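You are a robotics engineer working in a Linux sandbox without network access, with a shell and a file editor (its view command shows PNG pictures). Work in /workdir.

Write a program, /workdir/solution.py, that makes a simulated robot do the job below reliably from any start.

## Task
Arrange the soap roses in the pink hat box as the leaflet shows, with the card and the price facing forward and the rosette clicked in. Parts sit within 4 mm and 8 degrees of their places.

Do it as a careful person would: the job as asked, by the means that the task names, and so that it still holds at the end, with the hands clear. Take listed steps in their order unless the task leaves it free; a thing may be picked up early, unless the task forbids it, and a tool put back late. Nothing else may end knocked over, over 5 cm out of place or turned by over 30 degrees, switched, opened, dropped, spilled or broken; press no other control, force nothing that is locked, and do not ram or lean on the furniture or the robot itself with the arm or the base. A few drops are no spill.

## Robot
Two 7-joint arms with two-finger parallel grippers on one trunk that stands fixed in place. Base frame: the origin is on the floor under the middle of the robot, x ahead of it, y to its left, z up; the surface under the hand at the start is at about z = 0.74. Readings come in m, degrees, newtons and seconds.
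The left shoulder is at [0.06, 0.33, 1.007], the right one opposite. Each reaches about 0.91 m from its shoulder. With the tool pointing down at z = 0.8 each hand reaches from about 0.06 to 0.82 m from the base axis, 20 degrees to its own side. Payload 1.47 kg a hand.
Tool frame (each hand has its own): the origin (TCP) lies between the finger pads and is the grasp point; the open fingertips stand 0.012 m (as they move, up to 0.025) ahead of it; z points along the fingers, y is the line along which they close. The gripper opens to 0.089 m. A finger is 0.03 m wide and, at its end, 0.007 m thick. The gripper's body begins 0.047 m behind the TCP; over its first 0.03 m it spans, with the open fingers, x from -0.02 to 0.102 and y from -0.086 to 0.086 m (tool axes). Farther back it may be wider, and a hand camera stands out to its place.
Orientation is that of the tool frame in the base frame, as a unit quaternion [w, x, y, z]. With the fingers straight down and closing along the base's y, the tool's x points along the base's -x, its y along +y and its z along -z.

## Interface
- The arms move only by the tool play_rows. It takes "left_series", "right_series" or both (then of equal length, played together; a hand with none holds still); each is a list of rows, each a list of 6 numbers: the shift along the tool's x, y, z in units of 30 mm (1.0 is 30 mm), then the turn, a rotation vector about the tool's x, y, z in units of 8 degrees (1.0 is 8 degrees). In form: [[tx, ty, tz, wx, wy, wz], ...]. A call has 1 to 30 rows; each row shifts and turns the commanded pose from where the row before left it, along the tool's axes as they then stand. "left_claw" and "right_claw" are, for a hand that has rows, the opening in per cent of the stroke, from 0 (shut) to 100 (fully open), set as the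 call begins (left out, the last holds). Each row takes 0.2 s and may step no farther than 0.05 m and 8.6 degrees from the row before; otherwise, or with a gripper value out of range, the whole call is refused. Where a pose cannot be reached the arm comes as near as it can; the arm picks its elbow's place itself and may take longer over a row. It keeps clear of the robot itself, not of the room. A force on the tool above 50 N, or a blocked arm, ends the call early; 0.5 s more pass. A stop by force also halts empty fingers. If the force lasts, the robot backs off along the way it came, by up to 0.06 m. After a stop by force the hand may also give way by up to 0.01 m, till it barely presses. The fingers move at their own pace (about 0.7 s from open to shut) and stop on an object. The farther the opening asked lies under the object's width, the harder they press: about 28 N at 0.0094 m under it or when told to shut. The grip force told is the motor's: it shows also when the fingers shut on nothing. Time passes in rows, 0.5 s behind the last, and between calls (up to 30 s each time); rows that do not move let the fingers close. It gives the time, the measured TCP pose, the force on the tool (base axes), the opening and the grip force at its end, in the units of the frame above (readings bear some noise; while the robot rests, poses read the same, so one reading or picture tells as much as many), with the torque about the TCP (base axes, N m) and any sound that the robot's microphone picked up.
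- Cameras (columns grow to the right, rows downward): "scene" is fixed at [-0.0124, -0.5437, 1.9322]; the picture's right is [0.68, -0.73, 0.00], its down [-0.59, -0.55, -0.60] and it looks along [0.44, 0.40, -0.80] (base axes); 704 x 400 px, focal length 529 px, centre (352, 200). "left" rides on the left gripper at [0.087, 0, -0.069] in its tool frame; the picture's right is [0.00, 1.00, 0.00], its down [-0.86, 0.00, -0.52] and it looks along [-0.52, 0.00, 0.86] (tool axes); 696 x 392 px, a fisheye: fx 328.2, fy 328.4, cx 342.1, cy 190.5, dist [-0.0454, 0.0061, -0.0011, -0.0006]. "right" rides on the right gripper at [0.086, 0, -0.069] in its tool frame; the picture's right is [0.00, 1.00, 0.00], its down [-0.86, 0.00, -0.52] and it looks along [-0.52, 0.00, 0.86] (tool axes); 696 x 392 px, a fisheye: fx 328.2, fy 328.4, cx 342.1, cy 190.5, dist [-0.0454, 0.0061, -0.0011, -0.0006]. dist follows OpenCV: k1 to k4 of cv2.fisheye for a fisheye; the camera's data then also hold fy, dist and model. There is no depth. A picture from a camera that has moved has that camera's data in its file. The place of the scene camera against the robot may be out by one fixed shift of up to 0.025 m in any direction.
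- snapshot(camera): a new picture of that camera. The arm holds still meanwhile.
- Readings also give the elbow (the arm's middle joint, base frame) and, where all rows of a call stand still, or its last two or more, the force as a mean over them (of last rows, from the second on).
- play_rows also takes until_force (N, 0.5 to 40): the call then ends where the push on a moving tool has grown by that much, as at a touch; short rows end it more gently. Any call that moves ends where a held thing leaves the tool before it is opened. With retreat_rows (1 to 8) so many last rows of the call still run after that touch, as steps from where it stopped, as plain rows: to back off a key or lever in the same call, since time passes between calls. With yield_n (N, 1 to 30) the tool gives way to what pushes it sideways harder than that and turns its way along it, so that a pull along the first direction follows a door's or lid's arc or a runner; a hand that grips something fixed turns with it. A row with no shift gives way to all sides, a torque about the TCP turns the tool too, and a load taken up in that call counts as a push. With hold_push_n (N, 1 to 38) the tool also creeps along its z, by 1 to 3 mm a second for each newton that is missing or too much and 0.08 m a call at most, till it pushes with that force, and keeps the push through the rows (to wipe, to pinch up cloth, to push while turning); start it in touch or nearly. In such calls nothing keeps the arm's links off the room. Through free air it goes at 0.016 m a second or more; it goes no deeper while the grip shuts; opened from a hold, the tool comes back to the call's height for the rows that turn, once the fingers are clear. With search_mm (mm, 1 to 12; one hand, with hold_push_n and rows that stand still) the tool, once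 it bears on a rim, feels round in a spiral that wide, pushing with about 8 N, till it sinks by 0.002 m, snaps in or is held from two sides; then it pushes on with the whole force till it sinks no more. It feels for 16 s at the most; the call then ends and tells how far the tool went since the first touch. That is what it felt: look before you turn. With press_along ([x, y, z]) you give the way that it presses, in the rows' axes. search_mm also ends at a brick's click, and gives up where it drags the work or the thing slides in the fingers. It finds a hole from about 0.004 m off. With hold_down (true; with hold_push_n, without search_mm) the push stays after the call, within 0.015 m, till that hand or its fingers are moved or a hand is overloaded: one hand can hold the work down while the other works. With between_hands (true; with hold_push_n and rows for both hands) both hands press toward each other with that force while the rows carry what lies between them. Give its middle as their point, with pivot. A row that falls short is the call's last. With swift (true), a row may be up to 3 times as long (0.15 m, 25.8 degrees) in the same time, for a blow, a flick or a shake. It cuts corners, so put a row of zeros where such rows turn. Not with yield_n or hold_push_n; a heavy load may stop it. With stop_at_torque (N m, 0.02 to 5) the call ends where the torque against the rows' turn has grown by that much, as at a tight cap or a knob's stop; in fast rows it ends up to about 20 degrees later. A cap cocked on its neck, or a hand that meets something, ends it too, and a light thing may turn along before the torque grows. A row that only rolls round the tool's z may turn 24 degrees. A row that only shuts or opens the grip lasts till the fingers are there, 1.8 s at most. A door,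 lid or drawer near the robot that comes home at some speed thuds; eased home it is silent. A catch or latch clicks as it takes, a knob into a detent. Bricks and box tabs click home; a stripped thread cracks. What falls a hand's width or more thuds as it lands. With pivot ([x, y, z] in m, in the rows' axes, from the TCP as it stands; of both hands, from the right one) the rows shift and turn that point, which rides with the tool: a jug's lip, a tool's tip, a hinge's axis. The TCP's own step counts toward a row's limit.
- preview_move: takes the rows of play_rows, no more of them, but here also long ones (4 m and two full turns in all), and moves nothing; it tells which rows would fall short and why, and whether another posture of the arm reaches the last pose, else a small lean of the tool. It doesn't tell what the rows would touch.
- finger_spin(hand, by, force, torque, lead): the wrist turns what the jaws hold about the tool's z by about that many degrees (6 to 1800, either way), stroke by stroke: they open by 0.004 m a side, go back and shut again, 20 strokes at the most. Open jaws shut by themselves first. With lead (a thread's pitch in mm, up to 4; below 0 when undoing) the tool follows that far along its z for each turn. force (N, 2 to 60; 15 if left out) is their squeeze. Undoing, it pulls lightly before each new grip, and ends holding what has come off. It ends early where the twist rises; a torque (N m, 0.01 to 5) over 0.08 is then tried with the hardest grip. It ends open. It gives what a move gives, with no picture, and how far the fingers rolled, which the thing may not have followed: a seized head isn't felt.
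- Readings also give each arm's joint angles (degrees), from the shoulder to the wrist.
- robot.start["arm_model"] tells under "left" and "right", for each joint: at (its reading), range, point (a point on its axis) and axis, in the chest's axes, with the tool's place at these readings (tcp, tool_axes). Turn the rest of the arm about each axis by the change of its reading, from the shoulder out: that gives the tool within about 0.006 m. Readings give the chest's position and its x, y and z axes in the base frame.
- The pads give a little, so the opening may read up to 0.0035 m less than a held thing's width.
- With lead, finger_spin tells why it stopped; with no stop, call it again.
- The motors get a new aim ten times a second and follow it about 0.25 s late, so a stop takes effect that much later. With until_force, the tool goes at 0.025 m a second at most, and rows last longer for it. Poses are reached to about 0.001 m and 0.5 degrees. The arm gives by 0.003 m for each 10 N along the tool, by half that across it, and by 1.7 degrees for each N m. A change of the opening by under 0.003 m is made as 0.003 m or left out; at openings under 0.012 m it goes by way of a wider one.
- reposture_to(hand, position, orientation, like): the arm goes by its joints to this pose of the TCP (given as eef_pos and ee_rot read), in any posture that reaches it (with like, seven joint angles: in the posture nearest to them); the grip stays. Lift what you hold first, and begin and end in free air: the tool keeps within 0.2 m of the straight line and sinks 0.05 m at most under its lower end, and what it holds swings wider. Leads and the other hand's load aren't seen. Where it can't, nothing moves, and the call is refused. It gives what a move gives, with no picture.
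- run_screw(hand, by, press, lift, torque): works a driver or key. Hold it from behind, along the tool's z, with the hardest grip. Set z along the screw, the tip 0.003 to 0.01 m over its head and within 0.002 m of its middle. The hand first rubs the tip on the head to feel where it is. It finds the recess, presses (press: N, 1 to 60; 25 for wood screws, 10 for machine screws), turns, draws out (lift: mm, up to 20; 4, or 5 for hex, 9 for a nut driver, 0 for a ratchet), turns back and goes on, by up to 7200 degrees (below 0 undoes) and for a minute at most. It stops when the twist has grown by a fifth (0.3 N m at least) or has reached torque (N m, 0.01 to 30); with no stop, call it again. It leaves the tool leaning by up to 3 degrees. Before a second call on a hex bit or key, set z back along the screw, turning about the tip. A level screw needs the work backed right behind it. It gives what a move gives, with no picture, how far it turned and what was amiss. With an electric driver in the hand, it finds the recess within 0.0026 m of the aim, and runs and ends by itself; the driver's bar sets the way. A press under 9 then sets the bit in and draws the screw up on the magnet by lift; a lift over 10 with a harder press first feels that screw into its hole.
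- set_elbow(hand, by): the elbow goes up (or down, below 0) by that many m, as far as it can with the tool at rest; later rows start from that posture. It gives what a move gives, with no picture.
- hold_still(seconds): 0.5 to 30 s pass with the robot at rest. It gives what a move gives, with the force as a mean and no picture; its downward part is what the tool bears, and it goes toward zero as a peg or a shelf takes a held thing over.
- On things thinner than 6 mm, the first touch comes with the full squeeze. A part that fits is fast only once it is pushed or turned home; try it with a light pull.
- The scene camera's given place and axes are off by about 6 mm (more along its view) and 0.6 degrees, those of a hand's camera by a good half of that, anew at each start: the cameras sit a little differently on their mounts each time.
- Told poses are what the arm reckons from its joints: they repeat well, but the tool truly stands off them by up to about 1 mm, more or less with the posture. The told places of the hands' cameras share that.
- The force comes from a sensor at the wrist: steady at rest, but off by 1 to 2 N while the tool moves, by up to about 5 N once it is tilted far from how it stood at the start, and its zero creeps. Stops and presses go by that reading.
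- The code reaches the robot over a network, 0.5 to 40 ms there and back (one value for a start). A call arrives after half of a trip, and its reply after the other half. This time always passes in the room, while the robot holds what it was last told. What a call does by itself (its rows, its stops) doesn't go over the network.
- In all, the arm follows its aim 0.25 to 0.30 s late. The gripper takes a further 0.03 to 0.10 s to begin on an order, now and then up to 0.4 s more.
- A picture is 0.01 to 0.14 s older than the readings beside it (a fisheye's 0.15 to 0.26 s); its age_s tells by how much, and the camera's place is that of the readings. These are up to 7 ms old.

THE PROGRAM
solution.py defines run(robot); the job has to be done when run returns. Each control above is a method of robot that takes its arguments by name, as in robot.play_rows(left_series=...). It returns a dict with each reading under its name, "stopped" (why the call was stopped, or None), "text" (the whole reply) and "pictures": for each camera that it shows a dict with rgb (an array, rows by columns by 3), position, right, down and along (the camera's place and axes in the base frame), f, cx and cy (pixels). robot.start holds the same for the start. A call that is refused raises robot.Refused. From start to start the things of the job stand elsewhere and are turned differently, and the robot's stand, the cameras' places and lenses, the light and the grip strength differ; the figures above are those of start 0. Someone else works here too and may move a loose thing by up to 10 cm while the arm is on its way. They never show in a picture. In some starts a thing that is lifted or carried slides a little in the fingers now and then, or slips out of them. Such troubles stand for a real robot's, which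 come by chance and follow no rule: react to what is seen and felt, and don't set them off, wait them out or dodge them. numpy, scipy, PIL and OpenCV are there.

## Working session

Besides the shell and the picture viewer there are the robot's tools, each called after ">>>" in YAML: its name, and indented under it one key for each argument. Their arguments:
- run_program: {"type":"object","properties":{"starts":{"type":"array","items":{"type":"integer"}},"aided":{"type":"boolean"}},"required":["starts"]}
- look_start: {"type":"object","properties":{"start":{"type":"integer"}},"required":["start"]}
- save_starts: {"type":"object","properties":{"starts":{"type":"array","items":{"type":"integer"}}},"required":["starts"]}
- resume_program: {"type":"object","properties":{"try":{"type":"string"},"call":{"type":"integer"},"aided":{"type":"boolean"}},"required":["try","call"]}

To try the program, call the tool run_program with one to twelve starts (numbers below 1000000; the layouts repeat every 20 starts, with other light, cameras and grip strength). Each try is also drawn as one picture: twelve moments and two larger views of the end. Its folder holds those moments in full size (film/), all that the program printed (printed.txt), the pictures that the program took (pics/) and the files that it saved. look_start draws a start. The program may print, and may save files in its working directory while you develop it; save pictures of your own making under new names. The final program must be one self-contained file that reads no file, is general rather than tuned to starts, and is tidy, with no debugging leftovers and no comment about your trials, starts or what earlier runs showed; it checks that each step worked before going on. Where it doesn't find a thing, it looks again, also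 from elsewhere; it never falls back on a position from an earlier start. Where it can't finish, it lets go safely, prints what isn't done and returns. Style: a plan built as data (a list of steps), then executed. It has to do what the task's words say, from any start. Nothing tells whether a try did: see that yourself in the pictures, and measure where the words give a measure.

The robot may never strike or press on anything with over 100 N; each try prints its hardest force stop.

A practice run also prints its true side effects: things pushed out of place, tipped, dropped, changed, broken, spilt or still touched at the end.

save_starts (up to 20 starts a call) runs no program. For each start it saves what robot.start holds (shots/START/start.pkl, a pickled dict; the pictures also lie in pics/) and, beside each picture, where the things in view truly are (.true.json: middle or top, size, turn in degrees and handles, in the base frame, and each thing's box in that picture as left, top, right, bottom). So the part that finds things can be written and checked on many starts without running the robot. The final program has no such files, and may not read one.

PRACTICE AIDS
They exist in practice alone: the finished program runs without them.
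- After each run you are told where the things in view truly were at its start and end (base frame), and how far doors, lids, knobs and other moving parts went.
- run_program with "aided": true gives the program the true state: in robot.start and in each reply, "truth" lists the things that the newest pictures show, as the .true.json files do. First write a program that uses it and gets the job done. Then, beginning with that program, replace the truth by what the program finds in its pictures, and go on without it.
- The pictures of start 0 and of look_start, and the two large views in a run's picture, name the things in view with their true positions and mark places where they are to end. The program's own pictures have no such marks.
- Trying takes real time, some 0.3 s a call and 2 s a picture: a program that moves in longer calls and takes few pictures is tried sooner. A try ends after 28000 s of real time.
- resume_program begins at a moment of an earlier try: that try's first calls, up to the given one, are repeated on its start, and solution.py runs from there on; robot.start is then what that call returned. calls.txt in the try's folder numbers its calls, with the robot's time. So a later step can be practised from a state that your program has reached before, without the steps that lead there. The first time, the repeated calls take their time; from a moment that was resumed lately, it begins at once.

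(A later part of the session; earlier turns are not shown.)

```bash
cd /workdir; cat src/25_fit.py src/30_find.py src/32_loose.py src/40_scene.py
```

```text
# ---------------------------------------------------------------- fitting shapes to pictures

class Patch:
    """The part of a picture around a point, as a pinhole camera aimed at that point would show it."""

    def __init__(self, picture, centre, half, coats, step):
        self.picture, self.step, self.middle = picture, step, round(half / step)
        self.depth = norm(centre - picture.eye)
        view = frame(picture.eye, axes(centre - picture.eye, picture.pose[:3, 0]))
        self.view = inverse(view)
        self.points = carry(view, level_grid(self.depth * Z, half, step).swapaxes(0, 1))
        self.shown = [self.shade(coat.colour) for coat in coats]
        self.other = [(1 - shown) * (1 - np.max([self.shade(c) for c in ('dark', *coat.hiding)], 0)) * self.read(picture.seen)
                      for coat, shown in zip(coats, self.shown)]
        self.gain = [shown - other for shown, other in zip(self.shown, self.other)]

    def read(self, image):
        return self.picture.read(image, self.points)

    def shade(self, colour):
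        if colour != 'post':
            return self.read(self.picture.map(colour))
        satin, depth = self.shade('satin'), self.read(self.picture.tones)[..., 1:].sum(-1)
        usual = np.percentile(depth[satin > 0.9], 60) if (satin > 0.9).any() else 0
        pale = satin * ramp(depth, 0.93 * usual, 0.8 * usual).astype(np.float32)
        return cv2.morphologyEx(pale, cv2.MORPH_OPEN, disc(0.0015 / self.step))

    def project(self, poses, points):
        v = carry(self.view @ poses, points)
        return v[..., :2] / np.maximum(v[..., 2:], 0.01) * self.depth / self.step + self.middle

    def cover(self, image, poses, bodies):
        """For each pose the image's sum (mm^2) over what the bodies cover."""
        corners = [self.project(poses, body) for body in bodies]
        every = np.concatenate(corners, 1)
        low = np.clip(every.min(1) - 1, 0, len(image) - 1).astype(int)
        high = np.clip(every.max(1) + 2, low + 1, len(image)).astype(int)
        corners = [np.round((c - low[:, None]) * 16).astype(np.int32) for c in corners]
        sums = np.zeros(len(poses))
        for k, ((left, top), (right, bottom)) in enumerate(zip(low, high)):
            mask = np.zeros((bottom - top, right - left), np.uint8)
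            for c in corners:
                cv2.fillConvexPoly(mask, cv2.convexHull(c[k]), 1, shift=4)
            sums[k] = cv2.mean(image[top:bottom, left:right], mask)[0] * cv2.countNonZero(mask)
        return sums * (1000 * self.step) ** 2


def search(score, count, rounds, size=40):
    """The point near the origin with the highest score, by random trials that narrow down."""
    random = np.random.default_rng(0)
    weights = np.log(size // 4 + 0.5) - np.log(np.arange(1, size // 4 + 1))
    weights /= weights.sum()
    mean, covariance = np.zeros(count), np.eye(count)
    for _ in range(rounds):
        steps = random.standard_normal((size // 2, count)) @ np.linalg.cholesky(covariance).T
        steps = np.r_[steps, -steps]
        best = steps[np.argsort(-score(mean + steps))[:len(weights)]]
        mean = mean + weights @ best
        covariance = 0.5 * covariance + 0.5 * (best.T * weights) @ best + 1e-8 * np.eye(count)
    return mean


def nudges(x):
    T = np.tile(np.eye(4), (len(x), 1, 1))
    T[:, :3, :3], T[:, :3, 3] = Rotation.from_rotvec(x[:, 3:]).as_matrix(), x[:, :3]
    return T


class Sight:
    """A shape and the parts of some pictures where it is expected."""

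    def __init__(self, coats, pictures, pose, margin=0.02, step=0.0005):
        self.coats = coats
        corners = np.concatenate([body for coat in coats for body in coat.bodies])
        middle = (corners.min(0) + corners.max(0)) / 2
        half = norm(corners - middle).max() + margin
        self.patches = [Patch(picture, carry(pose, middle), half, coats, step) for picture in pictures]

    def sums(self, layer, poses):
        return np.array([[patch.cover(image, poses, coat.bodies) for coat, image in zip(self.coats, getattr(patch, layer))]
                         for patch in self.patches])

    def score(self, poses):
        return np.array([coat.weight for coat in self.coats]) @ self.sums('gain', poses).sum(0)

    def fit(self, pose, slack, about=None, rounds=22):
        """The best pose near the given one; slack tells how far it may be off along and about the axes of a frame."""
        about = pose if about is None else about
        free, inner = np.diag(slack)[np.flatnonzero(slack)], inverse(about) @ pose
        x = search(lambda x: self.score(about @ nudges(x @ free) @ inner) - 2 * (x ** 2).sum(1), len(free), rounds)
        return nudged(about, x @ free) @ inner

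    def match(self, pose):
        """For each picture and coat, the share of its area in sight that has the right colour."""
        shown, other = self.sums('shown', pose[None])[..., 0], self.sums('other', pose[None])[..., 0]
        return (shown + 2) / (shown + other + 4)
# ---------------------------------------------------------------- finding things

def level_grid(centre, half, step):
    offsets = np.arange(-round(half / step), round(half / step) + 1) * step
    return centre + offsets[:, None, None] * X + offsets[None, :, None] * Y


def table_grid(z, step):
    x, y = np.arange(0.17, 0.95, step), np.arange(-0.62, 0.62, step)
    return x[:, None, None] * X + y[None, :, None] * Y + z * Z


def disc(radius, hollow=-1.0):
    """A round mask; its measures are in cells."""
    n = int(np.ceil(radius))
    r = np.hypot(*np.mgrid[-n:n + 1, -n:n + 1])
    return ((r <= radius) & (r > hollow)).astype(np.uint8)


def spread(image, mask):
    return cv2.filter2D(image.astype(np.float32), -1, mask / mask.sum())


def peaks(score, least, gap):
    """The cells where the score is highest within so many cells, best first."""
    cells = np.argwhere((score >= cv2.dilate(score, disc(gap))) & (score > least))
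    kept = []
    for cell in sorted(cells.tolist(), key=lambda c: -score[c[0], c[1]]):
        if all(np.hypot(cell[0] - k[0], cell[1] - k[1]) > gap for k in kept):
            kept.append(tuple(cell))
    return kept


def vote(pictures, colour, points):
    """How well the points have this colour in the pictures that show them, near and steep views first."""
    total, weights = 0.0, 1e-3
    for picture in pictures:
        sight = picture.eye - points
        weight = (np.maximum(sight[..., 2], 0) * 0.3 / (sight ** 2).sum(-1)) ** 2
        total = total + weight * picture.read(picture.map(colour), points)
        weights = weights + weight * picture.read(picture.seen, points)
    return total / weights


def find_holes(picture, centre, half, colour='green'):
    """The pixels of the middles of the holes in a surface of this colour on the level of centre."""
    step = 0.0005
    points = level_grid(centre, half, step)
    light = picture.read(picture.tones, points)[..., 0].copy()
    surface = picture.read(picture.map(colour), points)
    around = cv2.morphologyEx(light, cv2.MORPH_CLOSE, disc(0.007 / step))
    around = np.minimum(around, spread(light * surface, disc(16, 12)) / (spread(surface, disc(16, 12)) + 1e-3) + 0.08)
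    count, labels, stats, middles = cv2.connectedComponentsWithStats((light < around - 0.24).astype(np.uint8))
    rim = spread(surface, disc(0.0062 / step, 0.0045 / step))
    found = []
    for (_, _, w, h, area), (j, i) in zip(stats[1:], middles[1:]):
        if 130 < area < 360 and area > 0.62 * w * h and max(w, h) < 1.35 * min(w, h) and rim[round(i), round(j)] > 0.8:
            found.append(points[0, 0] + step * (i * X + j * Y))
    return picture.project(np.reshape(found, (-1, 3)))


def pair_holes(picture, pixels, holes, within):
    """Which of the holes show at which of the pixels."""
    if not len(pixels):
        return np.zeros(0, int), pixels
    gaps = norm(np.cross(picture.rays(pixels)[None], (holes - picture.eye)[:, None]))
    near = gaps.min(1) < within
    return np.flatnonzero(near), pixels[gaps.argmin(1)[near]]


def ring_of_holes(spots, holes, pose, within):
    """The level pose near the given one that lays most of the holes on the spots, turned as little as may be."""
    radius, pitch = norm(holes[0]), 360 / len(holes)
    best, most = None, 0
    for a, b in itertools.permutations(spots[:24], 2):
        half = norm(b - a) / 2
        if 0.25 * radius < half < 0.97 * radius:
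            centre = (a + b) / 2 + np.cross(Z, unit(b - a)) * np.sqrt(radius ** 2 - half ** 2)
            swing = wrap(azimuth(a - centre) - azimuth(pose[:3, 0]), pitch)
            trial = frame(centre, turn(Z, azimuth(pose[:3, 0]) + swing))
            hits = ramp(norm(carry(trial, holes)[:, None] - spots[None]).min(1), 0.006, 0.002).sum()
            if hits > most and norm(centre - pose[:3, 3]) < within:
                best, most = trial, hits
    return best, most


def fit_holes(sightings, holes, pose, slack):
    """Refines a pose by the holes' pixels in each picture; slack tells how far it may give in each way."""
    pairs = []
    for within in (0.008, 0.003):
        pairs = [(p, *pair_holes(p, pixels, carry(pose, holes), within)) for p, pixels in sightings]

        def misfit(x):
            placed = carry(nudged(pose, x * slack), holes)
            return np.concatenate([(p.project(placed[k]) - pixels).ravel() for p, k, pixels in pairs] + [0.4 * x])

        pose = nudged(pose, least_squares(misfit, np.zeros(6), loss='soft_l1').x * slack)
    return pose, sum(len(k) for _, k, _ in pairs)


def fit_ring(pictures, holes, pose, slack, within=0.03):
    """The pose of a ring of holes near the given pose and the number of sightings that bear it out."""
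    sightings = [(p, find_holes(p, pose[:3, 3], norm(holes[0]) + within + 0.01)) for p in pictures]
    trials = [ring_of_holes(p.on_level(pixels, pose[2, 3]), holes, pose, within) for p, pixels in sightings]
    best, most = max(trials, key=lambda trial: trial[1])
    return fit_holes(sightings, holes, best, slack) if most > 2.5 else (pose, 0)


def nearest_views(pictures, point, count):
    shown = [p for p in pictures if p.read(p.seen, point + ring(0.02, 6)).mean() > 0.8]
    return sorted(shown, key=lambda p: norm(p.eye - point))[:count]


def box_front(pictures, box):
    """Of the ten ways to lay the ring of holes, the one with the price's pocket and the socket in place."""
    pocket = POCKET + grid([-0.003, 0.003], [-0.01, 0, 0.01, 0.016], [0])
    scores, trials = [], [box @ frame(R=turn(Z, 36 * k)) for k in range(10)]
    for trial in trials:
        socket = carry(trial, SOCKET + np.r_[[0 * Z], ring(0.0065, 6)])
        dips = [np.median(light[1:]) - light[0] for p in pictures if p.read(p.seen, socket).min() > 0.9
                for light in [p.read(p.tones, socket)[:, 0]]]
        scores.append(vote(pictures, 'box', carry(trial, pocket)).mean() + np.mean(np.clip(dips or [0], 0, 0.7)))
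    return trials[int(np.argmax(scores))]


def find_box(pictures):
    points = table_grid(FOAM, 0.006)
    foam = vote(pictures, 'foam', points)
    score = spread(foam, disc(15, 10)) - spread(foam, disc(22, 18))
    for cell in peaks(score, 0.2, 15)[:3]:
        views = nearest_views(pictures, points[cell], 4)
        if views:
            box, count = fit_ring(views, OUTER_HOLES, frame(points[cell]), [0.02, 0.02, 0.001, 0, 0, 0.3], 0.04)
            if count >= 6:
                return box_front(views, box)
    return None


def find_riser(pictures, box):
    points = table_grid(TABLE + RISER_HEIGHT + 0.004, 0.004)
    foam = vote(pictures, 'foam', points)
    score = spread(foam, disc(12, 4)) - spread(foam, disc(18, 15))
    score[norm((points - box[:3, 3])[..., :2]) < BOX_RADIUS + 0.03] = 0
    spots = [(points[cell], 0.03) for cell in peaks(score, 0.3, 12)[:3]] + [(carry(box, (RISER_HEIGHT + 0.006) * Z), 0.07)]
    for spot, within in spots:
        views = nearest_views(pictures, spot, 4)
        if views:
            riser, count = fit_ring(views, INNER_HOLES, frame(spot), [0.02, 0.02, 0.01, 0.05, 0.05, 0.3], within)
            if count >= 4:
                return riser
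    return None


def calibrate(camera, pictures, box):
    """Learns how a camera sits on its mount from the box's holes; gives where it sees the box, if the pictures agree."""
    sightings = [(p, find_holes(p, box[:3, 3], 0.1)) for p in pictures]
    slack = np.r_[0.02, 0.02, 0.003, 0, 0, 0.2, [0.008] * 3, [0.015] * 3]
    x = np.zeros(12)
    for within in (0.015, 0.004):
        holes = carry(nudged(box, x * slack), OUTER_HOLES)
        pairs = [(p, *pair_holes(p, pixels, holes, within)) for p, pixels in sightings]

        def misfit(x):
            placed, offset = carry(nudged(box, x * slack), OUTER_HOLES), nudged(np.eye(4), (x * slack)[6:])
            return np.concatenate([(p.project(placed[k], p.told @ offset) - pixels).ravel()
                                   for p, k, pixels in pairs] + [x])

        x = least_squares(misfit, x, loss='soft_l1').x
        camera.offset = nudged(np.eye(4), (x * slack)[6:])
    agree = sum(len(k) >= 5 for _, k, _ in pairs) >= 4 and np.std(misfit(x)[:-12]) < 1
    return nudged(box, x * slack)[:3, 3] if agree else None
def emptiness(pictures, points):
    """0 to 1: how surely some picture shows the bare table through the points."""
    best = np.zeros(points.shape[:-1], np.float32)
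    for picture in pictures:
        sight = points - picture.eye
        behind = picture.eye + sight * ((TABLE - picture.eye[2]) / np.minimum(sight[..., 2:], -1e-3))
        on_table = (behind[..., 0] > 0.2) & (behind[..., 0] < 0.98) & (np.abs(behind[..., 1] + 0.1) < 0.69)
        best = np.maximum(best, picture.read(picture.bare, points) * on_table)
    return best


def blobs(pictures, colour, z, radius):
    """The middles of round patches of this colour at this height, with their scores."""
    step = 0.004
    points = table_grid(z, step)
    shade = vote(pictures, colour, points)
    score = spread(shade, disc(0.7 * radius / step)) - 0.8 * spread(shade, disc(1.6 * radius / step, 1.25 * radius / step))
    return [(points[cell], score[cell]) for cell in peaks(score, 0.3, 1.2 * radius / step)]


def head_near(pictures, colour, guess):
    """The middle of a rose's head near the guess, at whatever height, and how well the pictures agree on it."""
    steps = np.arange(-0.021, 0.022, 0.003)
    points = grid(guess[0] + steps, guess[1] + steps, TABLE + np.arange(0.016, 0.1, 0.003))
    scores = []
    for picture in pictures:
        radius, shade = 0.018 * picture.focal[0] / norm(guess - picture.eye), picture.map(colour)
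        inside = spread(np.maximum(shade, 0.6 * picture.map('stem')), disc(0.9 * radius))
        scores.append(picture.read(inside - 0.6 * spread(shade, disc(1.4 * radius, 1.1 * radius)), points))
    best = np.argmax(np.sum(scores, 0) - 0.08 * ramp(np.abs(points[:, 2] - TABLE - 0.02), 0, 0.02))
    return points[best], np.median(np.array(scores)[:, best])


def stem_from(pictures, head):
    """The pose of the rose with this head that shows most stem, and how much."""
    ways = sphere(5000)
    ways = ways[head[2] + 0.062 * ways[:, 2] > TABLE]
    stems = head + np.r_[0.022:0.063:0.004, 0.069, 0.074][:, None] * ways[:, None]
    scores = []
    for picture in pictures:
        shade = picture.map('stem')
        ridges = picture.read(cv2.GaussianBlur(shade, (0, 0), 1.0) - cv2.morphologyEx(shade, cv2.MORPH_OPEN, disc(10)), stems)
        scores.append(ridges[:, :-2].mean(1) - 0.15 * ridges[:, -2:].mean(1))
    best = np.sum(scores, 0).argmax()
    return frame(head + 0.025 * ways[best], axes(ways[best], Z + 1e-3 * X)), np.median(np.array(scores)[:, best])


def lying_rose(pictures, colour, guess):
    head, roundness = head_near(pictures, colour, guess)
    pose, stem = stem_from(pictures, head)
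    free = 0.5 + 0.5 * emptiness(pictures, head + ring(0.035, 12)).mean()
    return Thing('rose', pose, colour, max(roundness, 0) * ramp(stem, 0.05, 0.5) * free)


def find_roses(pictures, colour):
    guesses = []
    for head, _ in blobs(pictures, colour, TABLE + 0.022, 0.019) + blobs(pictures, colour, TABLE + 0.05, 0.019):
        if all(norm((head - other)[:2]) > 0.015 for other in guesses):
            guesses.append(head)
    found = [lying_rose(views, colour, head) for head in guesses if (views := nearest_views(pictures, head, 4))]
    for head, score in blobs(pictures, colour, TABLE + 0.075, 0.019):
        inside, beside, under = [emptiness(pictures, head + ring(r, 12, z)).mean() for r, z in ((0.01, 0), (0.03, 0), (0.014, -0.036))]
        found.append(Thing('rose', frame(head - 0.026 * Z, axes(-Z, X)), colour, (score + 1 - inside) / 2 * beside * under))
    return found


def find_rosette(pictures):
    found = []
    for middle, score in blobs(pictures, 'satin', TABLE + 0.02, 0.023):
        score *= vote(pictures, 'pink', middle + ring(0.012, 12)).mean() * emptiness(pictures, middle + ring(0.04, 12)).mean()
        if score > 0.2 and (views := nearest_views(pictures, middle, 4)):
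            score *= 1 - 0.8 * ramp(stem_from(views, middle)[1], 0.2, 0.5)
        found.append(Thing('rosette', frame(middle + 0.022 * Z, axes(X, -Z)), score=score))
    return found


def find_sheets(pictures, kind, z, width):
    """The upright sheets of paper with this width and their middle at this height."""
    step = 0.0025
    points, fronts = table_grid(z, step), heading(np.arange(90, 270, 10.0))
    shade, cells = vote(pictures, 'paper', points), level_grid(0, width, step)
    scores = []
    for front in fronts:
        ahead, aside = np.abs(cells @ front), np.abs(cells @ np.cross(Z, front)) / width
        scores.append(spread(shade, (ahead < 0.002) & (aside < 0.45))
                      - spread(shade, (np.abs(ahead - 0.01) < 0.003) & (aside < 0.45))
                      - spread(shade, (ahead < 0.002) & (np.abs(aside - 0.72) < 0.15)) / 2)
    best, way = np.max(scores, 0), np.argmax(scores, 0)
    found = []
    for cell in peaks(best, 0.25, 0.02 / step):
        pose = frame(points[cell], axes(-Z, fronts[way[cell]]))
        face = grid([0], np.array([-0.35, 0, 0.35]) * width, [-0.008, 0, 0.008])
        beside = np.r_[face + 0.02 * X, face - 0.02 * X, face - 0.035 * Z]
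        score = best[cell] * emptiness(pictures, carry(pose, beside)).mean() ** 2
        found.append(Thing(kind, pose, score=score * vote(pictures, 'paper', carry(pose, face)).mean()))
    return found


def find_boards(pictures, standing):
    """The bodies of the wooden boards, found by their holes and by the things that stand in them."""
    step = 0.002
    points = table_grid(TABLE + RACKS - 0.002, step)
    spots = cv2.dilate(vote(pictures, 'hole', points).astype(np.float32), disc(1))
    for thing in standing:
        spots = np.maximum(spots, ramp(norm((points - thing.at)[..., :2]), 0.01, 0.003))
    bodies = []
    for holes, parts in BOARDS:
        turns = [turn(Z, degrees) for degrees in range(-15, 16)]
        scores = np.array([sum(np.roll(spots, -cell, (0, 1)) for cell in np.round((holes @ R.T)[:, :2] / step).astype(int)) for R in turns])
        k, i, j = np.unravel_index(scores.argmax(), scores.shape)
        if scores.max() > 0.4 * len(holes):
            pose = frame(np.r_[points[i, j, :2], TABLE], turns[k])
            bodies += [Solid(pose @ part.pose, part.half) for part in parts]
            spots = spots * (bodies[-len(parts)].distance(points) > RACKS)
    return bodies
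# ---------------------------------------------------------------- the bench

CELL, WALL, FAR = 0.006, 0.6, 0.08


class Scene:
    """The known things, and the heights of all the rest on the bench."""

    def __init__(self):
        self.things, self.boards = [], []
        self.floor = table_grid(TABLE, CELL)
        self.set_heights(np.clip(1.8 * (self.floor[..., 0] - 0.76), 0.13, 0.3))

    def forget(self, thing):
        self.things = [other for other in self.things if other is not thing or other.kind == 'box']

    def set_heights(self, heights):
        free = np.arange(68) * CELL >= (heights * (self.floor[..., 0] > 0.25))[..., None]
        self.field = ((ndimage.distance_transform_edt(free) - 0.5) * CELL).astype(np.float32)

    def learn_heights(self, pictures):
        """Carves away what shows bare table; tall things are taken to lean back like the leaflet."""
        solid = emptiness(pictures, self.floor + 0.008 * Z) < 0.7
        for part in [part for thing in self.things for part in thing.solids]:
            solid &= part.distance(self.floor + (part.pose[2, 3] - TABLE) * Z) > 0.014
        solid &= (self.floor[..., 0] > 0.25) & (self.floor[..., 1] < WALL - 0.03)
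        solid = ndimage.binary_opening(solid, np.ones((3, 3)))
        labels, count = ndimage.label(solid)
        heights = np.zeros(solid.shape)
        for z in np.arange(0.016, 0.2, 0.008):
            heights[solid] = z
            solid[solid] = emptiness(pictures, self.floor[solid] + z * Z) < 0.7
        heights = ndimage.grey_closing(np.minimum(heights, 0.11), 5)
        for label in np.unique(labels[solid]):
            if (solid & (labels == label)).sum() > 30:
                behind = np.cumsum(np.maximum.accumulate(labels == label, 0), 0) * CELL
                heights = np.maximum(heights, np.minimum(1.8 * behind, 0.3))
                if behind.any(0).sum() * CELL > 0.3:
                    slope = 1.8 * (behind.max(1, keepdims=True) + CELL)
                    heights = np.where(behind > 0, np.minimum(heights, slope), heights)
        self.set_heights(heights)

    def distance(self, points, ignore=()):
        """How far each point is from everything but the ignored things, as far as that is near."""
        cells = (points - self.floor[0, 0]).T / CELL
        gaps = np.min([ndimage.map_coordinates(self.field, cells, order=1, mode='nearest'),
                       points[:, 2] - TABLE, WALL - points[:, 1]], 0)
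        for part in self.boards + [part for thing in self.things if thing not in ignore for part in thing.solids]:
            near = np.flatnonzero(cdist(points, part.pose[None, :3, 3])[:, 0] < norm(np.array(part.half)) + FAR)
            gaps[near] = np.minimum(gaps[near], part.distance(points[near]))
        return gaps
```

```bash
cd /workdir; cat src/50_arm.py src/60_grips.py
```

```text
# ---------------------------------------------------------------- the arms

class Mishap(Exception):
    """Something went wrong that looking again and another try may mend."""


class NoWay(Mishap):
    """An arm cannot get to a pose."""


def gripper_balls(width):
    pad, tip = width / 2, reach(width)
    finger = np.r_[balls(0.0035, [-0.0125, -0.004, 0.004, 0.0125], [pad + 0.0035], [tip - 0.0035, tip - 0.011]),
                   balls(0.0065, [-0.0095, 0, 0.0095], [pad + 0.0065], tip - np.array([0.018, 0.028, 0.038])),
                   balls(0.012, [0], [pad + 0.014], [tip - 0.05]), balls(0.012, [0], [pad + 0.04], [tip - 0.07])]
    return np.r_[finger, finger * [1, -1, 1, 1], balls(0.028, [0], [-0.028, 0, 0.028], [-0.075]),
                 balls(0.022, [0.055, 0.092], [0], [-0.08]), balls(0.025, [-0.038], [0], [-0.1]),
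                 balls(0.043, [0], [0], [-0.12, -0.16, -0.2, -0.24])]


@cache
def vantages():
    """Directions to look along, and for each the tool's pose with the camera at the origin."""
    ways = np.concatenate([unit(ring(np.sin(a), n, -np.cos(a))) for a, n in zip(np.radians([0, 17, 33, 48, 63, 80]), [1, 6, 12, 12, 12, 12])])
    aimed = frame(R=turn(X, -10)) @ inverse(CAMERA)
    return np.repeat(ways, 12, 0), np.concatenate([frame(R=axes(way, Y + 0.1 * X)) @ spins(12) @ aimed for way in ways])


@dataclass
class Move:
    """A way for the tool: its poses, the joint angles at the first, how awkward it is and which option it was."""
    poses: np.ndarray
    q: np.ndarray
    cost: float
    option: int


class Arm:
    def __init__(self, robot, name, scene):
        self.robot, self.name, self.scene = robot, name, scene
        self.side = 1 if name == 'left' else -1
        self.kinematics = Kinematics(robot.start['arm_model'][name], np.array(robot.start['chest position']))
        self.camera = Camera()
        self.other = self.load = self.held_at = self.grip = None
        self.heard, self.touched, self.barred, self.trail = '', False, [], []
        self.read(robot.start)
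        self.aim, self.asked = self.pose, STROKE
        self.rest = frame([0.3, 0.44 * self.side, 1.08], axes(-Z, X))

    @property
    def pads(self):
        return self.pose @ frame((reach(self.width) - 0.008) * Z)

    def read(self, reply):
        w, *v = reply[self.name + '_ee_rot']
        self.pose = frame(reply[self.name + '_eef_pos'] + self.camera.shift, Rotation.from_quat([*v, w]).as_matrix())
        self.q = np.radians(reply[self.name + '_joint angles'])
        self.width, self.force = reply[self.name + '_grip_width'], np.array(reply[self.name + '_wrist_force'])
        self.heard += str(reply.get('heard') or '')
        if self.load:
            self.load.pose = self.pose @ self.held_at

    def correct(self, shift):
        """From now on this much is added to the arm's told positions."""
        self.aim = self.pose = shifted(self.pose, shift - self.camera.shift)
        self.camera.shift = shift

    def note(self, reply):
        """Takes in the reply to a call; gives why the call was stopped, if it was."""
        stopped = reply.get('stopped') or ''
        for arm in (self.other, self):
            arm.read(reply)
        for arm in (self, self.other):
            if arm.load and ('left the tool' in stopped or arm.width < arm.grip.feels[0]):
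                self.aim = self.pose
                raise Mishap(f'the {arm.lose().name} slipped out of the fingers')
        return stopped

    @contextmanager
    def as_if(self, move):
        """Lets plans be made as if the arm stood where the move begins."""
        def stand(pose, q):
            self.pose, self.q, self.load.pose = pose, q, pose @ self.held_at

        real = self.pose, self.q
        stand(move.poses[0], move.q)
        yield
        stand(*real)

    def hold(self, thing, grip):
        self.load, self.grip, self.held_at, thing.held = thing, grip, inverse(self.pose) @ thing.pose, grip.part

    def lose(self):
        thing, self.load = self.load, None
        thing.held = ''
        self.scene.forget(thing)
        return thing

    # ---- clearance

    def balls(self):
        """Spheres that fill the gripper and its load, in the tool frame."""
        load = [part.balls(self.held_at) for part in SOLIDS[self.load.kind]] if self.load else []
        return np.concatenate([gripper_balls(self.width), *load])

    def links(self, q):
        joints = self.kinematics.forward(q)[2]
        share = np.linspace(0, 1, 6)[:, None]
        return np.concatenate([joints[:, None, a] * (1 - share) + joints[:, None, b] * share for a, b in ((3, 4), (4, 5))], 1)

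    def distance(self, points, ignore=()):
        """How far the points are from the bench's things and the other arm."""
        flat, other = points.reshape(-1, 3), self.other
        spheres = np.r_[carry_balls(other.pose, gripper_balls(other.width)), np.c_[other.links(other.q[None])[0], [0.055] * 12]]
        gaps = self.scene.distance(flat, (*ignore, self.load))
        near = np.flatnonzero(cdist(flat, spheres[::8, :3]).min(1) < (0 if other in ignore else 0.25))
        gaps[near] = np.minimum(gaps[near], (cdist(flat[near], spheres[:, :3]) - spheres[:, 3]).min(1, initial=1))
        return gaps.reshape(points.shape[:-1])

    def clearance(self, poses, spheres, ignore=()):
        """The room round the spheres at each pose; the gripper's bulk also stays above the wooden racks."""
        points = carry(poses, spheres[:, :3])
        gaps = np.minimum(self.distance(points, ignore), points[..., 2] - TABLE - RACKS * (spheres[:, 2] < -0.03))
        return (gaps - spheres[:, 3]).min(1)

    def link_clearance(self, q, ignore=()):
        return self.distance(self.links(q), ignore).min(1) - 0.05

    # ---- planning

    def choose(self, paths, costs, needs, near=None, ignore=()):
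        """The least awkward of the paths that the arm can follow; needs gives each pose's spheres and least clearance."""
        near = self.q if near is None else near
        for pose in self.barred:
            costs = costs + 5 * ((norm(paths[:, 0, :3, 3] - pose[:3, 3]) < 0.04) & (apart(paths[:, 0], pose) < 25))
        order = np.argsort(costs)[:min(700, np.isfinite(costs).sum())]
        if not len(order):
            return None
        room = np.min([self.clearance(paths[order, k], spheres, ignore) - least for k, (spheres, least) in enumerate(needs)], 0)
        costs = costs.copy()
        costs[order] += 1.5 * ramp(room, 0.008, 0)
        order = sorted(order[room > 0], key=costs.__getitem__)
        best = None
        for batch in (order[k:k + 60] for k in range(0, len(order), 60)):
            if best and best.cost < costs[batch[0]] + 0.6:
                break
            first, reached = self.kinematics.solve(paths[batch, 0])
            batch, first = np.array(batch)[reached], first[reached]
            if not len(batch):
                continue
            q, strain = first, 0
            for poses in paths[batch].swapaxes(0, 1):
                q, reached = self.kinematics.follow(poses, q, steps=8)
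                ends = ramp(np.minimum(q - self.kinematics.low, self.kinematics.high - q), 0.3, 0).sum(1)
                strain = np.maximum(strain, np.where(reached & (self.link_clearance(q, ignore) > 0.005), ends, np.inf))
            total = costs[batch] + strain + 0.15 * np.abs(first - near).max(1) + 0.3 * np.abs(first[:, 2])
            k = total.argmin()
            if total[k] < (best.cost if best else np.inf):
                best = Move(paths[batch[k]], first[k], total[k], batch[k])
        return best

    def sweep(self, start, end):
        """The joint angles and the tool's poses on the straight way between two postures."""
        q = np.linspace(start, end, 3 + int(np.abs(end - start).max() / 0.06))
        return q, self.kinematics.forward(q)[0]

    def route(self, goal):
        """The shortest list of postures that leads to the goal through free air."""
        spheres = self.balls()

        def room(start, end):
            q, poses = self.sweep(start, end)
            return np.minimum(self.clearance(poses, spheres), self.link_clearance(q) + 0.01)

        def above(q):
            pose = self.kinematics.forward(q[None])[0][0]
            back = unit((self.kinematics.shoulder - pose[:3, 3]) * [1, 1, 0])
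            away = unit((pose[:3, 3] - self.other.pose[:3, 3]) * [1, 1, 0])
            lifts = [0.06 * Z, 0.14 * Z, 0.08 * Z + 0.06 * back, 0.16 * Z + 0.12 * back, -0.1 * pose[:3, 2],
                     0.1 * self.side * Y, 0.08 * away + 0.02 * Z]
            raised, reached = self.kinematics.follow(np.array([shifted(pose, lift) for lift in lifts]), np.tile(q, (len(lifts), 1)))
            return [[]] + [[q] for q in raised[reached]]

        least = min(0.018, room(self.q, self.q)[0] - 0.001, room(goal, goal)[0] - 0.001)
        if room(self.q, goal).min() > least:
            return [goal]
        between = self.kinematics.solve([shifted(self.rest, [0.05, -self.side * y, 0.04]) for y in (0, 0.2)])[0]
        between[:, 6] = (self.q[6] + goal[6]) / 2
        ways = [[self.q, *a, *b, *c, goal] for a, b, c in itertools.product(above(self.q), [[], *between[:, None]], above(goal))]
        ways += [[self.q, *self.trail[:k + 1], goal] for k in range(len(self.trail))]
        clear = {}
        for way in sorted(ways[1:], key=lambda way: (norm(np.diff(way, axis=0)) + 0.2).sum()):
            for leg in zip(way, way[1:]):
                key = np.r_[leg].tobytes()
                if key not in clear:
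                    clear[key] = room(*leg).min() > least
                if not clear[key]:
                    break
            else:
                return way[1:]
        return None

    # ---- moving

    def play(self, poses, guard=None):
        """Takes the tool through the poses, a row each and till a touch if guarded; gives why it was stopped, if it was."""
        for part in np.array_split(poses, -(-len(poses) // 30)):
            steps = inverse(np.r_[[self.aim], part[:-1]]) @ part
            rows = np.c_[steps[:, :3, 3] / 0.03, np.degrees(Rotation.from_matrix(steps[:, :3, :3]).as_rotvec()) / 8]
            options = {'until_force': guard} if guard else {}
            stopped = self.note(self.robot.play_rows(**{self.name + '_series': rows.tolist()}, **options))
            # Rows start from the commanded pose. The measured one stands for it, unless the tool may be pressing on something.
            self.aim = part[-1] if guard and not stopped else self.pose
            if stopped:
                break
        self.touched = bool(stopped)
        return stopped

    def reposture(self, pose, q):
        x, y, z, w = Rotation.from_matrix(pose[:3, :3]).as_quat().tolist()
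        stopped = self.note(self.robot.reposture_to(hand=self.name, position=(pose[:3, 3] - self.camera.shift).tolist(),
                                                    orientation=[w, x, y, z], like=np.degrees(q).tolist()))
        self.aim = self.pose
        return stopped

    def swing(self, goal, pose=None):
        """Goes straight by the joints, in short pieces and by rows where that is refused; tells whether it kept to that way."""
        self.trail = [self.q, *self.trail[:5]]
        q, poses = self.sweep(self.q, goal)
        rows = np.max([norm(np.diff(poses[:, :3, 3], axis=0)) / 0.04, apart(poses[1:], poses[:-1]) / 7,
                       np.abs(np.diff(q, axis=0)).max(1) / 0.12], 0)
        rows = np.r_[0, np.cumsum(rows + 1e-6)]
        shares = np.interp(np.linspace(0, rows[-1], 2 + int(rows[-1]))[1:], rows, np.linspace(0, 1, len(q)))
        q = self.q + shares[:, None] * (goal - self.q)
        poses = self.kinematics.forward(q)[0]
        poses[-1] = poses[-1] if pose is None else pose
        for piece in np.array_split(np.arange(len(q)), -(-len(q) // 11)):
            try:
                stopped = self.reposture(poses[piece[-1]], q[piece[-1]])
            except self.robot.Refused:
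                stopped = self.play(poses[piece])
            if stopped:
                raise Mishap(f'the {self.name} arm was stopped on its way: {stopped}')
            if np.abs(self.q - q[piece[-1]]).max() > 0.7 or norm(self.pose[:3, 3] - poses[piece[-1], :3, 3]) > 0.006:
                return False
        return apart(self.pose, poses[-1]) < 3

    def travel(self, move):
        """Takes the tool through free air to where the move begins."""
        pose = move.poses[0]
        if norm(pose[:3, 3] - self.aim[:3, 3]) < 0.025 and apart(pose, self.aim) < 15 and np.abs(move.q - self.q).max() < 1:
            self.slide(pose)
            return
        for _ in range(2):
            if not (way := self.route(move.q)):
                break
            if all(self.swing(q, pose if q is way[-1] else None) for q in way):
                return
        self.barred.append(pose)
        raise NoWay(f'the {self.name} arm found no free way')

    def attain(self, plan, purpose):
        """Goes to where the planned move begins; plans anew if there is no way to there."""
        for _ in range(6):
            if move := plan():
                with suppress(NoWay):
                    self.travel(move)
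                    return move
        raise Mishap(f'the {self.name} hand has no room to {purpose}')

    def go(self, pose):
        q, reached = self.kinematics.solve(pose)
        if not reached[0]:
            raise Mishap(f'the {self.name} arm cannot reach a pose')
        self.travel(Move(pose[None], q[0], 0, 0))

    def park(self):
        if norm(self.pose[:3, 3] - self.rest[:3, 3]) > 0.01:
            self.go(self.rest)

    def slide(self, target, guard=None, pace=0.025):
        """Moves the tool straight, so far a row and till a touch if guarded; gives how far short of the target it ends."""
        step = inverse(self.aim) @ target
        step = np.r_[step[:3, 3], Rotation.from_matrix(step[:3, :3]).as_rotvec()]
        count = min(1 + int(max(norm(step[:3]) / pace, np.degrees(norm(step[3:])) / 7)), 30)
        self.play(self.aim @ nudges(np.linspace(0, 1, count + 1)[1:, None] * step), guard)
        return norm(self.pose[:3, 3] - target[:3, 3])

    def probe(self, target, guard=5.0):
        """Slides so slowly that a touch does not shift the load in the fingers."""
        return self.slide(target, guard, pace=0.001)

    def claw(self, width):
        if width != self.asked:
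            self.asked = width
            self.note(self.robot.play_rows(**{self.name + '_series': [[0] * 6], self.name + '_claw': 100 * width / STROKE}))

    def let_go(self):
        thing, self.load = self.load, None
        if thing is not self.other.load:
            thing.held = ''
        self.claw(self.grip.loose)

    def look(self):
        self.note(self.robot.hold_still(seconds=0.5))
        return Picture(self.robot.snapshot(camera=self.name)['pictures'][self.name], self.camera, self.width)

    def view(self, target, wishes, like=None, ignore=(), distance=0.17):
        """A picture of the target, taken as nearly along one of the wished directions as may be."""
        pose, q = (like.poses[0], like.q) if like else (self.pose, self.q)
        ways, tools = vantages()
        ranges = np.repeat([distance, distance + 0.05], len(ways))
        ways = np.r_[ways, ways]
        tools = shifted(np.r_[tools, tools], target - ranges[:, None] * ways)
        hidden = self.distance(target - np.arange(0.035, 0.15, 0.012)[:, None] * ways[:, None], ignore).min(1)
        costs = (angle(ways[:, None], np.array(wishes)).min(1) / 22) ** 2 + apart(tools, pose) / 100 \
            + 10 * (ranges - distance) + 3 * ramp(hidden, 0.012, 0) + np.maximum(-tools[:, 0, 2], 0)
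        if norm(self.other.pose[:3, 3] - target) < 0.15:
            wrists = tools[:, 1, 3] - 0.2 * tools[:, 1, 2]
            costs += 4 * ramp(self.side * (wrists - target[1]), 0.1, -0.02)
        self.attain(lambda: self.choose(tools[:, None], costs, [(self.balls(), 0.015)], q), 'look')
        return self.look()
# ---------------------------------------------------------------- grips and places

@dataclass
class Grip:
    """A way to hold a thing. The holds are tool poses in its frame; a roll turns them about its z axis.

    Where the pads turn the thing as they shut, sits gives the holds that it ends in.
    """
    holds: np.ndarray
    costs: np.ndarray
    rolls: np.ndarray
    part: str
    opened: float
    shut: float
    feels: tuple
    loose: float
    sits: np.ndarray = None


def grip(part, way, points, depths, flips, leans, rolls, twists=None, **openings):
    """The fingers come this way and reach so deep beyond one of the points; later choices cost more."""
    sits, holds, costs = [], [], []
    for (i, point), (j, depth), (k, flip), lean in itertools.product(enumerate(points), enumerate(depths), enumerate(flips), leans):
        for twist in twists or [0]:
            sits.append(frame(point, way @ turn(Z, flip) @ turn(Y, lean)) @ frame((depth - reach(openings['shut'])) * Z))
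            holds.append(sits[-1] @ frame(R=turn(Z, twist)))
            costs.append(0.4 * (i + j) + 0.1 * min(k, 1) + (lean / 22) ** 2 + abs(twist) / 7)
    return Grip(np.array(holds), np.array(costs), rolls, part, sits=twists and np.array(sits), **openings)


BY_KEY = grip('key', axes(-Z, Y), [[0.0017, 0, 0.0025]], [0], [0, 180], [0, -15, 15], spins(5),
              opened=0.05, shut=0.0, feels=(0.028, 0.038), loose=0.05)

# The grips by which things are put in.
LAST_GRIPS = {
    'riser': grip('tube', axes(-Z, X), [0.008 * Z], [0], [0], [0, -15, 15], spins(24),
                  opened=0.036, shut=0.009, feels=(0.0105, 0.019), loose=0.036),
    'rose': grip('head', np.eye(3), [-0.023 * Z], [0], [0], [0, -10, 10, -20, 20, -30, 30, -40, 40], spins(24),
                 opened=0.056, shut=0.033, feels=(0.036, 0.046), loose=0.048),
    'rosette': grip('rim', np.eye(3), [[0.025, 0, -0.0055]], [0.009], [180, 0], [0, -10, 10], spins(1),
                    opened=0.058, shut=0.024, feels=(0.025, 0.05), loose=0.058),
    'price': grip('faces', axes(Z, Y), [0.001 * Z], [0], [0, 180], [0, -15, 15], spins(1),
                  opened=0.016, shut=0.0, feels=(0.0006, 0.005), loose=0.012),
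    'card': grip('faces', axes(Z, Y), [-0.002 * Z], [0], [0, 180], [0, -15, 15, -30, 30], spins(1),
                 opened=0.016, shut=0.0, feels=(0.0006, 0.005), loose=0.012),
}

# The grips by which lying things are picked up for the other hand; the twisted ones serve where room is short.
FIRST_GRIPS = {
    'rose': [grip('stem', axes(-X, Z), [0.021 * Z, 0.028 * Z], [0.009, 0.006, 0.0035], [0, 180], [0, -15, 15, -30, 30], spins(24), [0],
                  opened=0.016, shut=0.0, feels=(0.002, 0.009), loose=0.024),
             grip('stem', axes(-X, Z), [0.026 * Z], [0.006, 0.0035], [0, 180], [0, -15, 15], spins(24), [-20, 20, -40, 40],
                  opened=0.04, shut=0.0, feels=(0.002, 0.009), loose=0.024)],
    'rosette': [grip('post', axes(X, Z), [0.003 * Z], [0.011, 0.007], [0, 180], [0, -15, 15, -30, 30], spins(30)[[0, 1, -1]], [0],
                     opened=0.026, shut=0.0, feels=(0.004, 0.013), loose=0.022),
                grip('post', axes(X, Z), [0.003 * Z], [0.008], [0, 180], [0, -15, 15], spins(18)[[0, 1, -1]], [-20, 20, -40, 40],
                     opened=0.046, shut=0.0, feels=(0.004, 0.013), loose=0.022)],
}

# The grips by which a thing that lies badly is moved to a free spot.
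ASIDE_GRIPS = {
    'rose': [grip('cheeks', axes(-X, Z), [-0.023 * Z], [0.005], [0, 180], [0, -15, 15, -30, 30], spins(24),
                  opened=0.052, shut=0.033, feels=(0.035, 0.046), loose=0.052),
             grip('tip', axes(-Z, X), [0.03 * Z], [0.006], [0], [0, -20, 20, -40, 40], spins(24),
                  opened=0.02, shut=0.0, feels=(0.002, 0.009), loose=0.02)],
    'rosette': [grip('edge', axes(X, Z), [[0.023, 0, -0.0055]], [0.004, 0.001], range(0, 360, 15), [0, -20, 20], spins(1),
                     opened=0.06, shut=0.024, feels=(0.025, 0.05), loose=0.06)],
}


@dataclass
class Seating:
    """Heights over its seat at which a thing hovers, meets its opening, is surely in and is let go.

    It fits in so many turns. With rest, it is moved so far the way it leans, to lie against its hole's rim.
    """
    hover: float
    meets: float
    inside: float
    drop: float
    turns: int = 1
    rest: float = 0.0


@dataclass(eq=False)
class Place:
    """Where a thing belongs, in the frame of the box or of the riser."""
    kind: str
    base: str
    pose: np.ndarray
    seating: Seating
    colour: str = ''

    def takes(self, thing):
        return (thing.kind, thing.colour) == (self.kind, self.colour)


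def standing(point):
    return frame(point, axes(-Z, X))


def leaning(hole, depth, slope):
    """A rose in this hole. It leans outward a little, which leaves room for its neighbours."""
    up = unit(Z + slope * unit(hole))
    return frame(hole - depth * Z + 0.041 * up, axes(-up, X))


ON_KEY = Place('riser', 'box', frame(RISER_HEIGHT * Z), Seating(0.06, 0.010, 0.013, 0.006, 5))
IN_SOCKET = Place('rosette', 'box', standing(SOCKET + 0.006 * Z), Seating(0.07, 0.017, 0.007, 0.002))
IN_POCKET = Place('price', 'box', standing(POCKET + 0.035 * Z), Seating(0.07, 0.023, 0.010, -0.002))
IN_FOAM = [Place('rose', 'box', leaning(hole, 0.024, 0.06), Seating(0.10, 0.024, 0.017, 0.010, 24), ('pink', 'cream')[k % 2])
           for k, hole in enumerate(OUTER_HOLES)]
IN_RISER = [Place('rose', 'riser', leaning(hole, 0.018, 0.08), Seating(0.10, 0.018, 0.010, -0.005, 24, 0.002), 'red')
            for hole in INNER_HOLES]
IN_TUBE = Place('card', 'riser', standing(0.097 * Z), Seating(0.10, 0.030, 0.015, -0.003))
```

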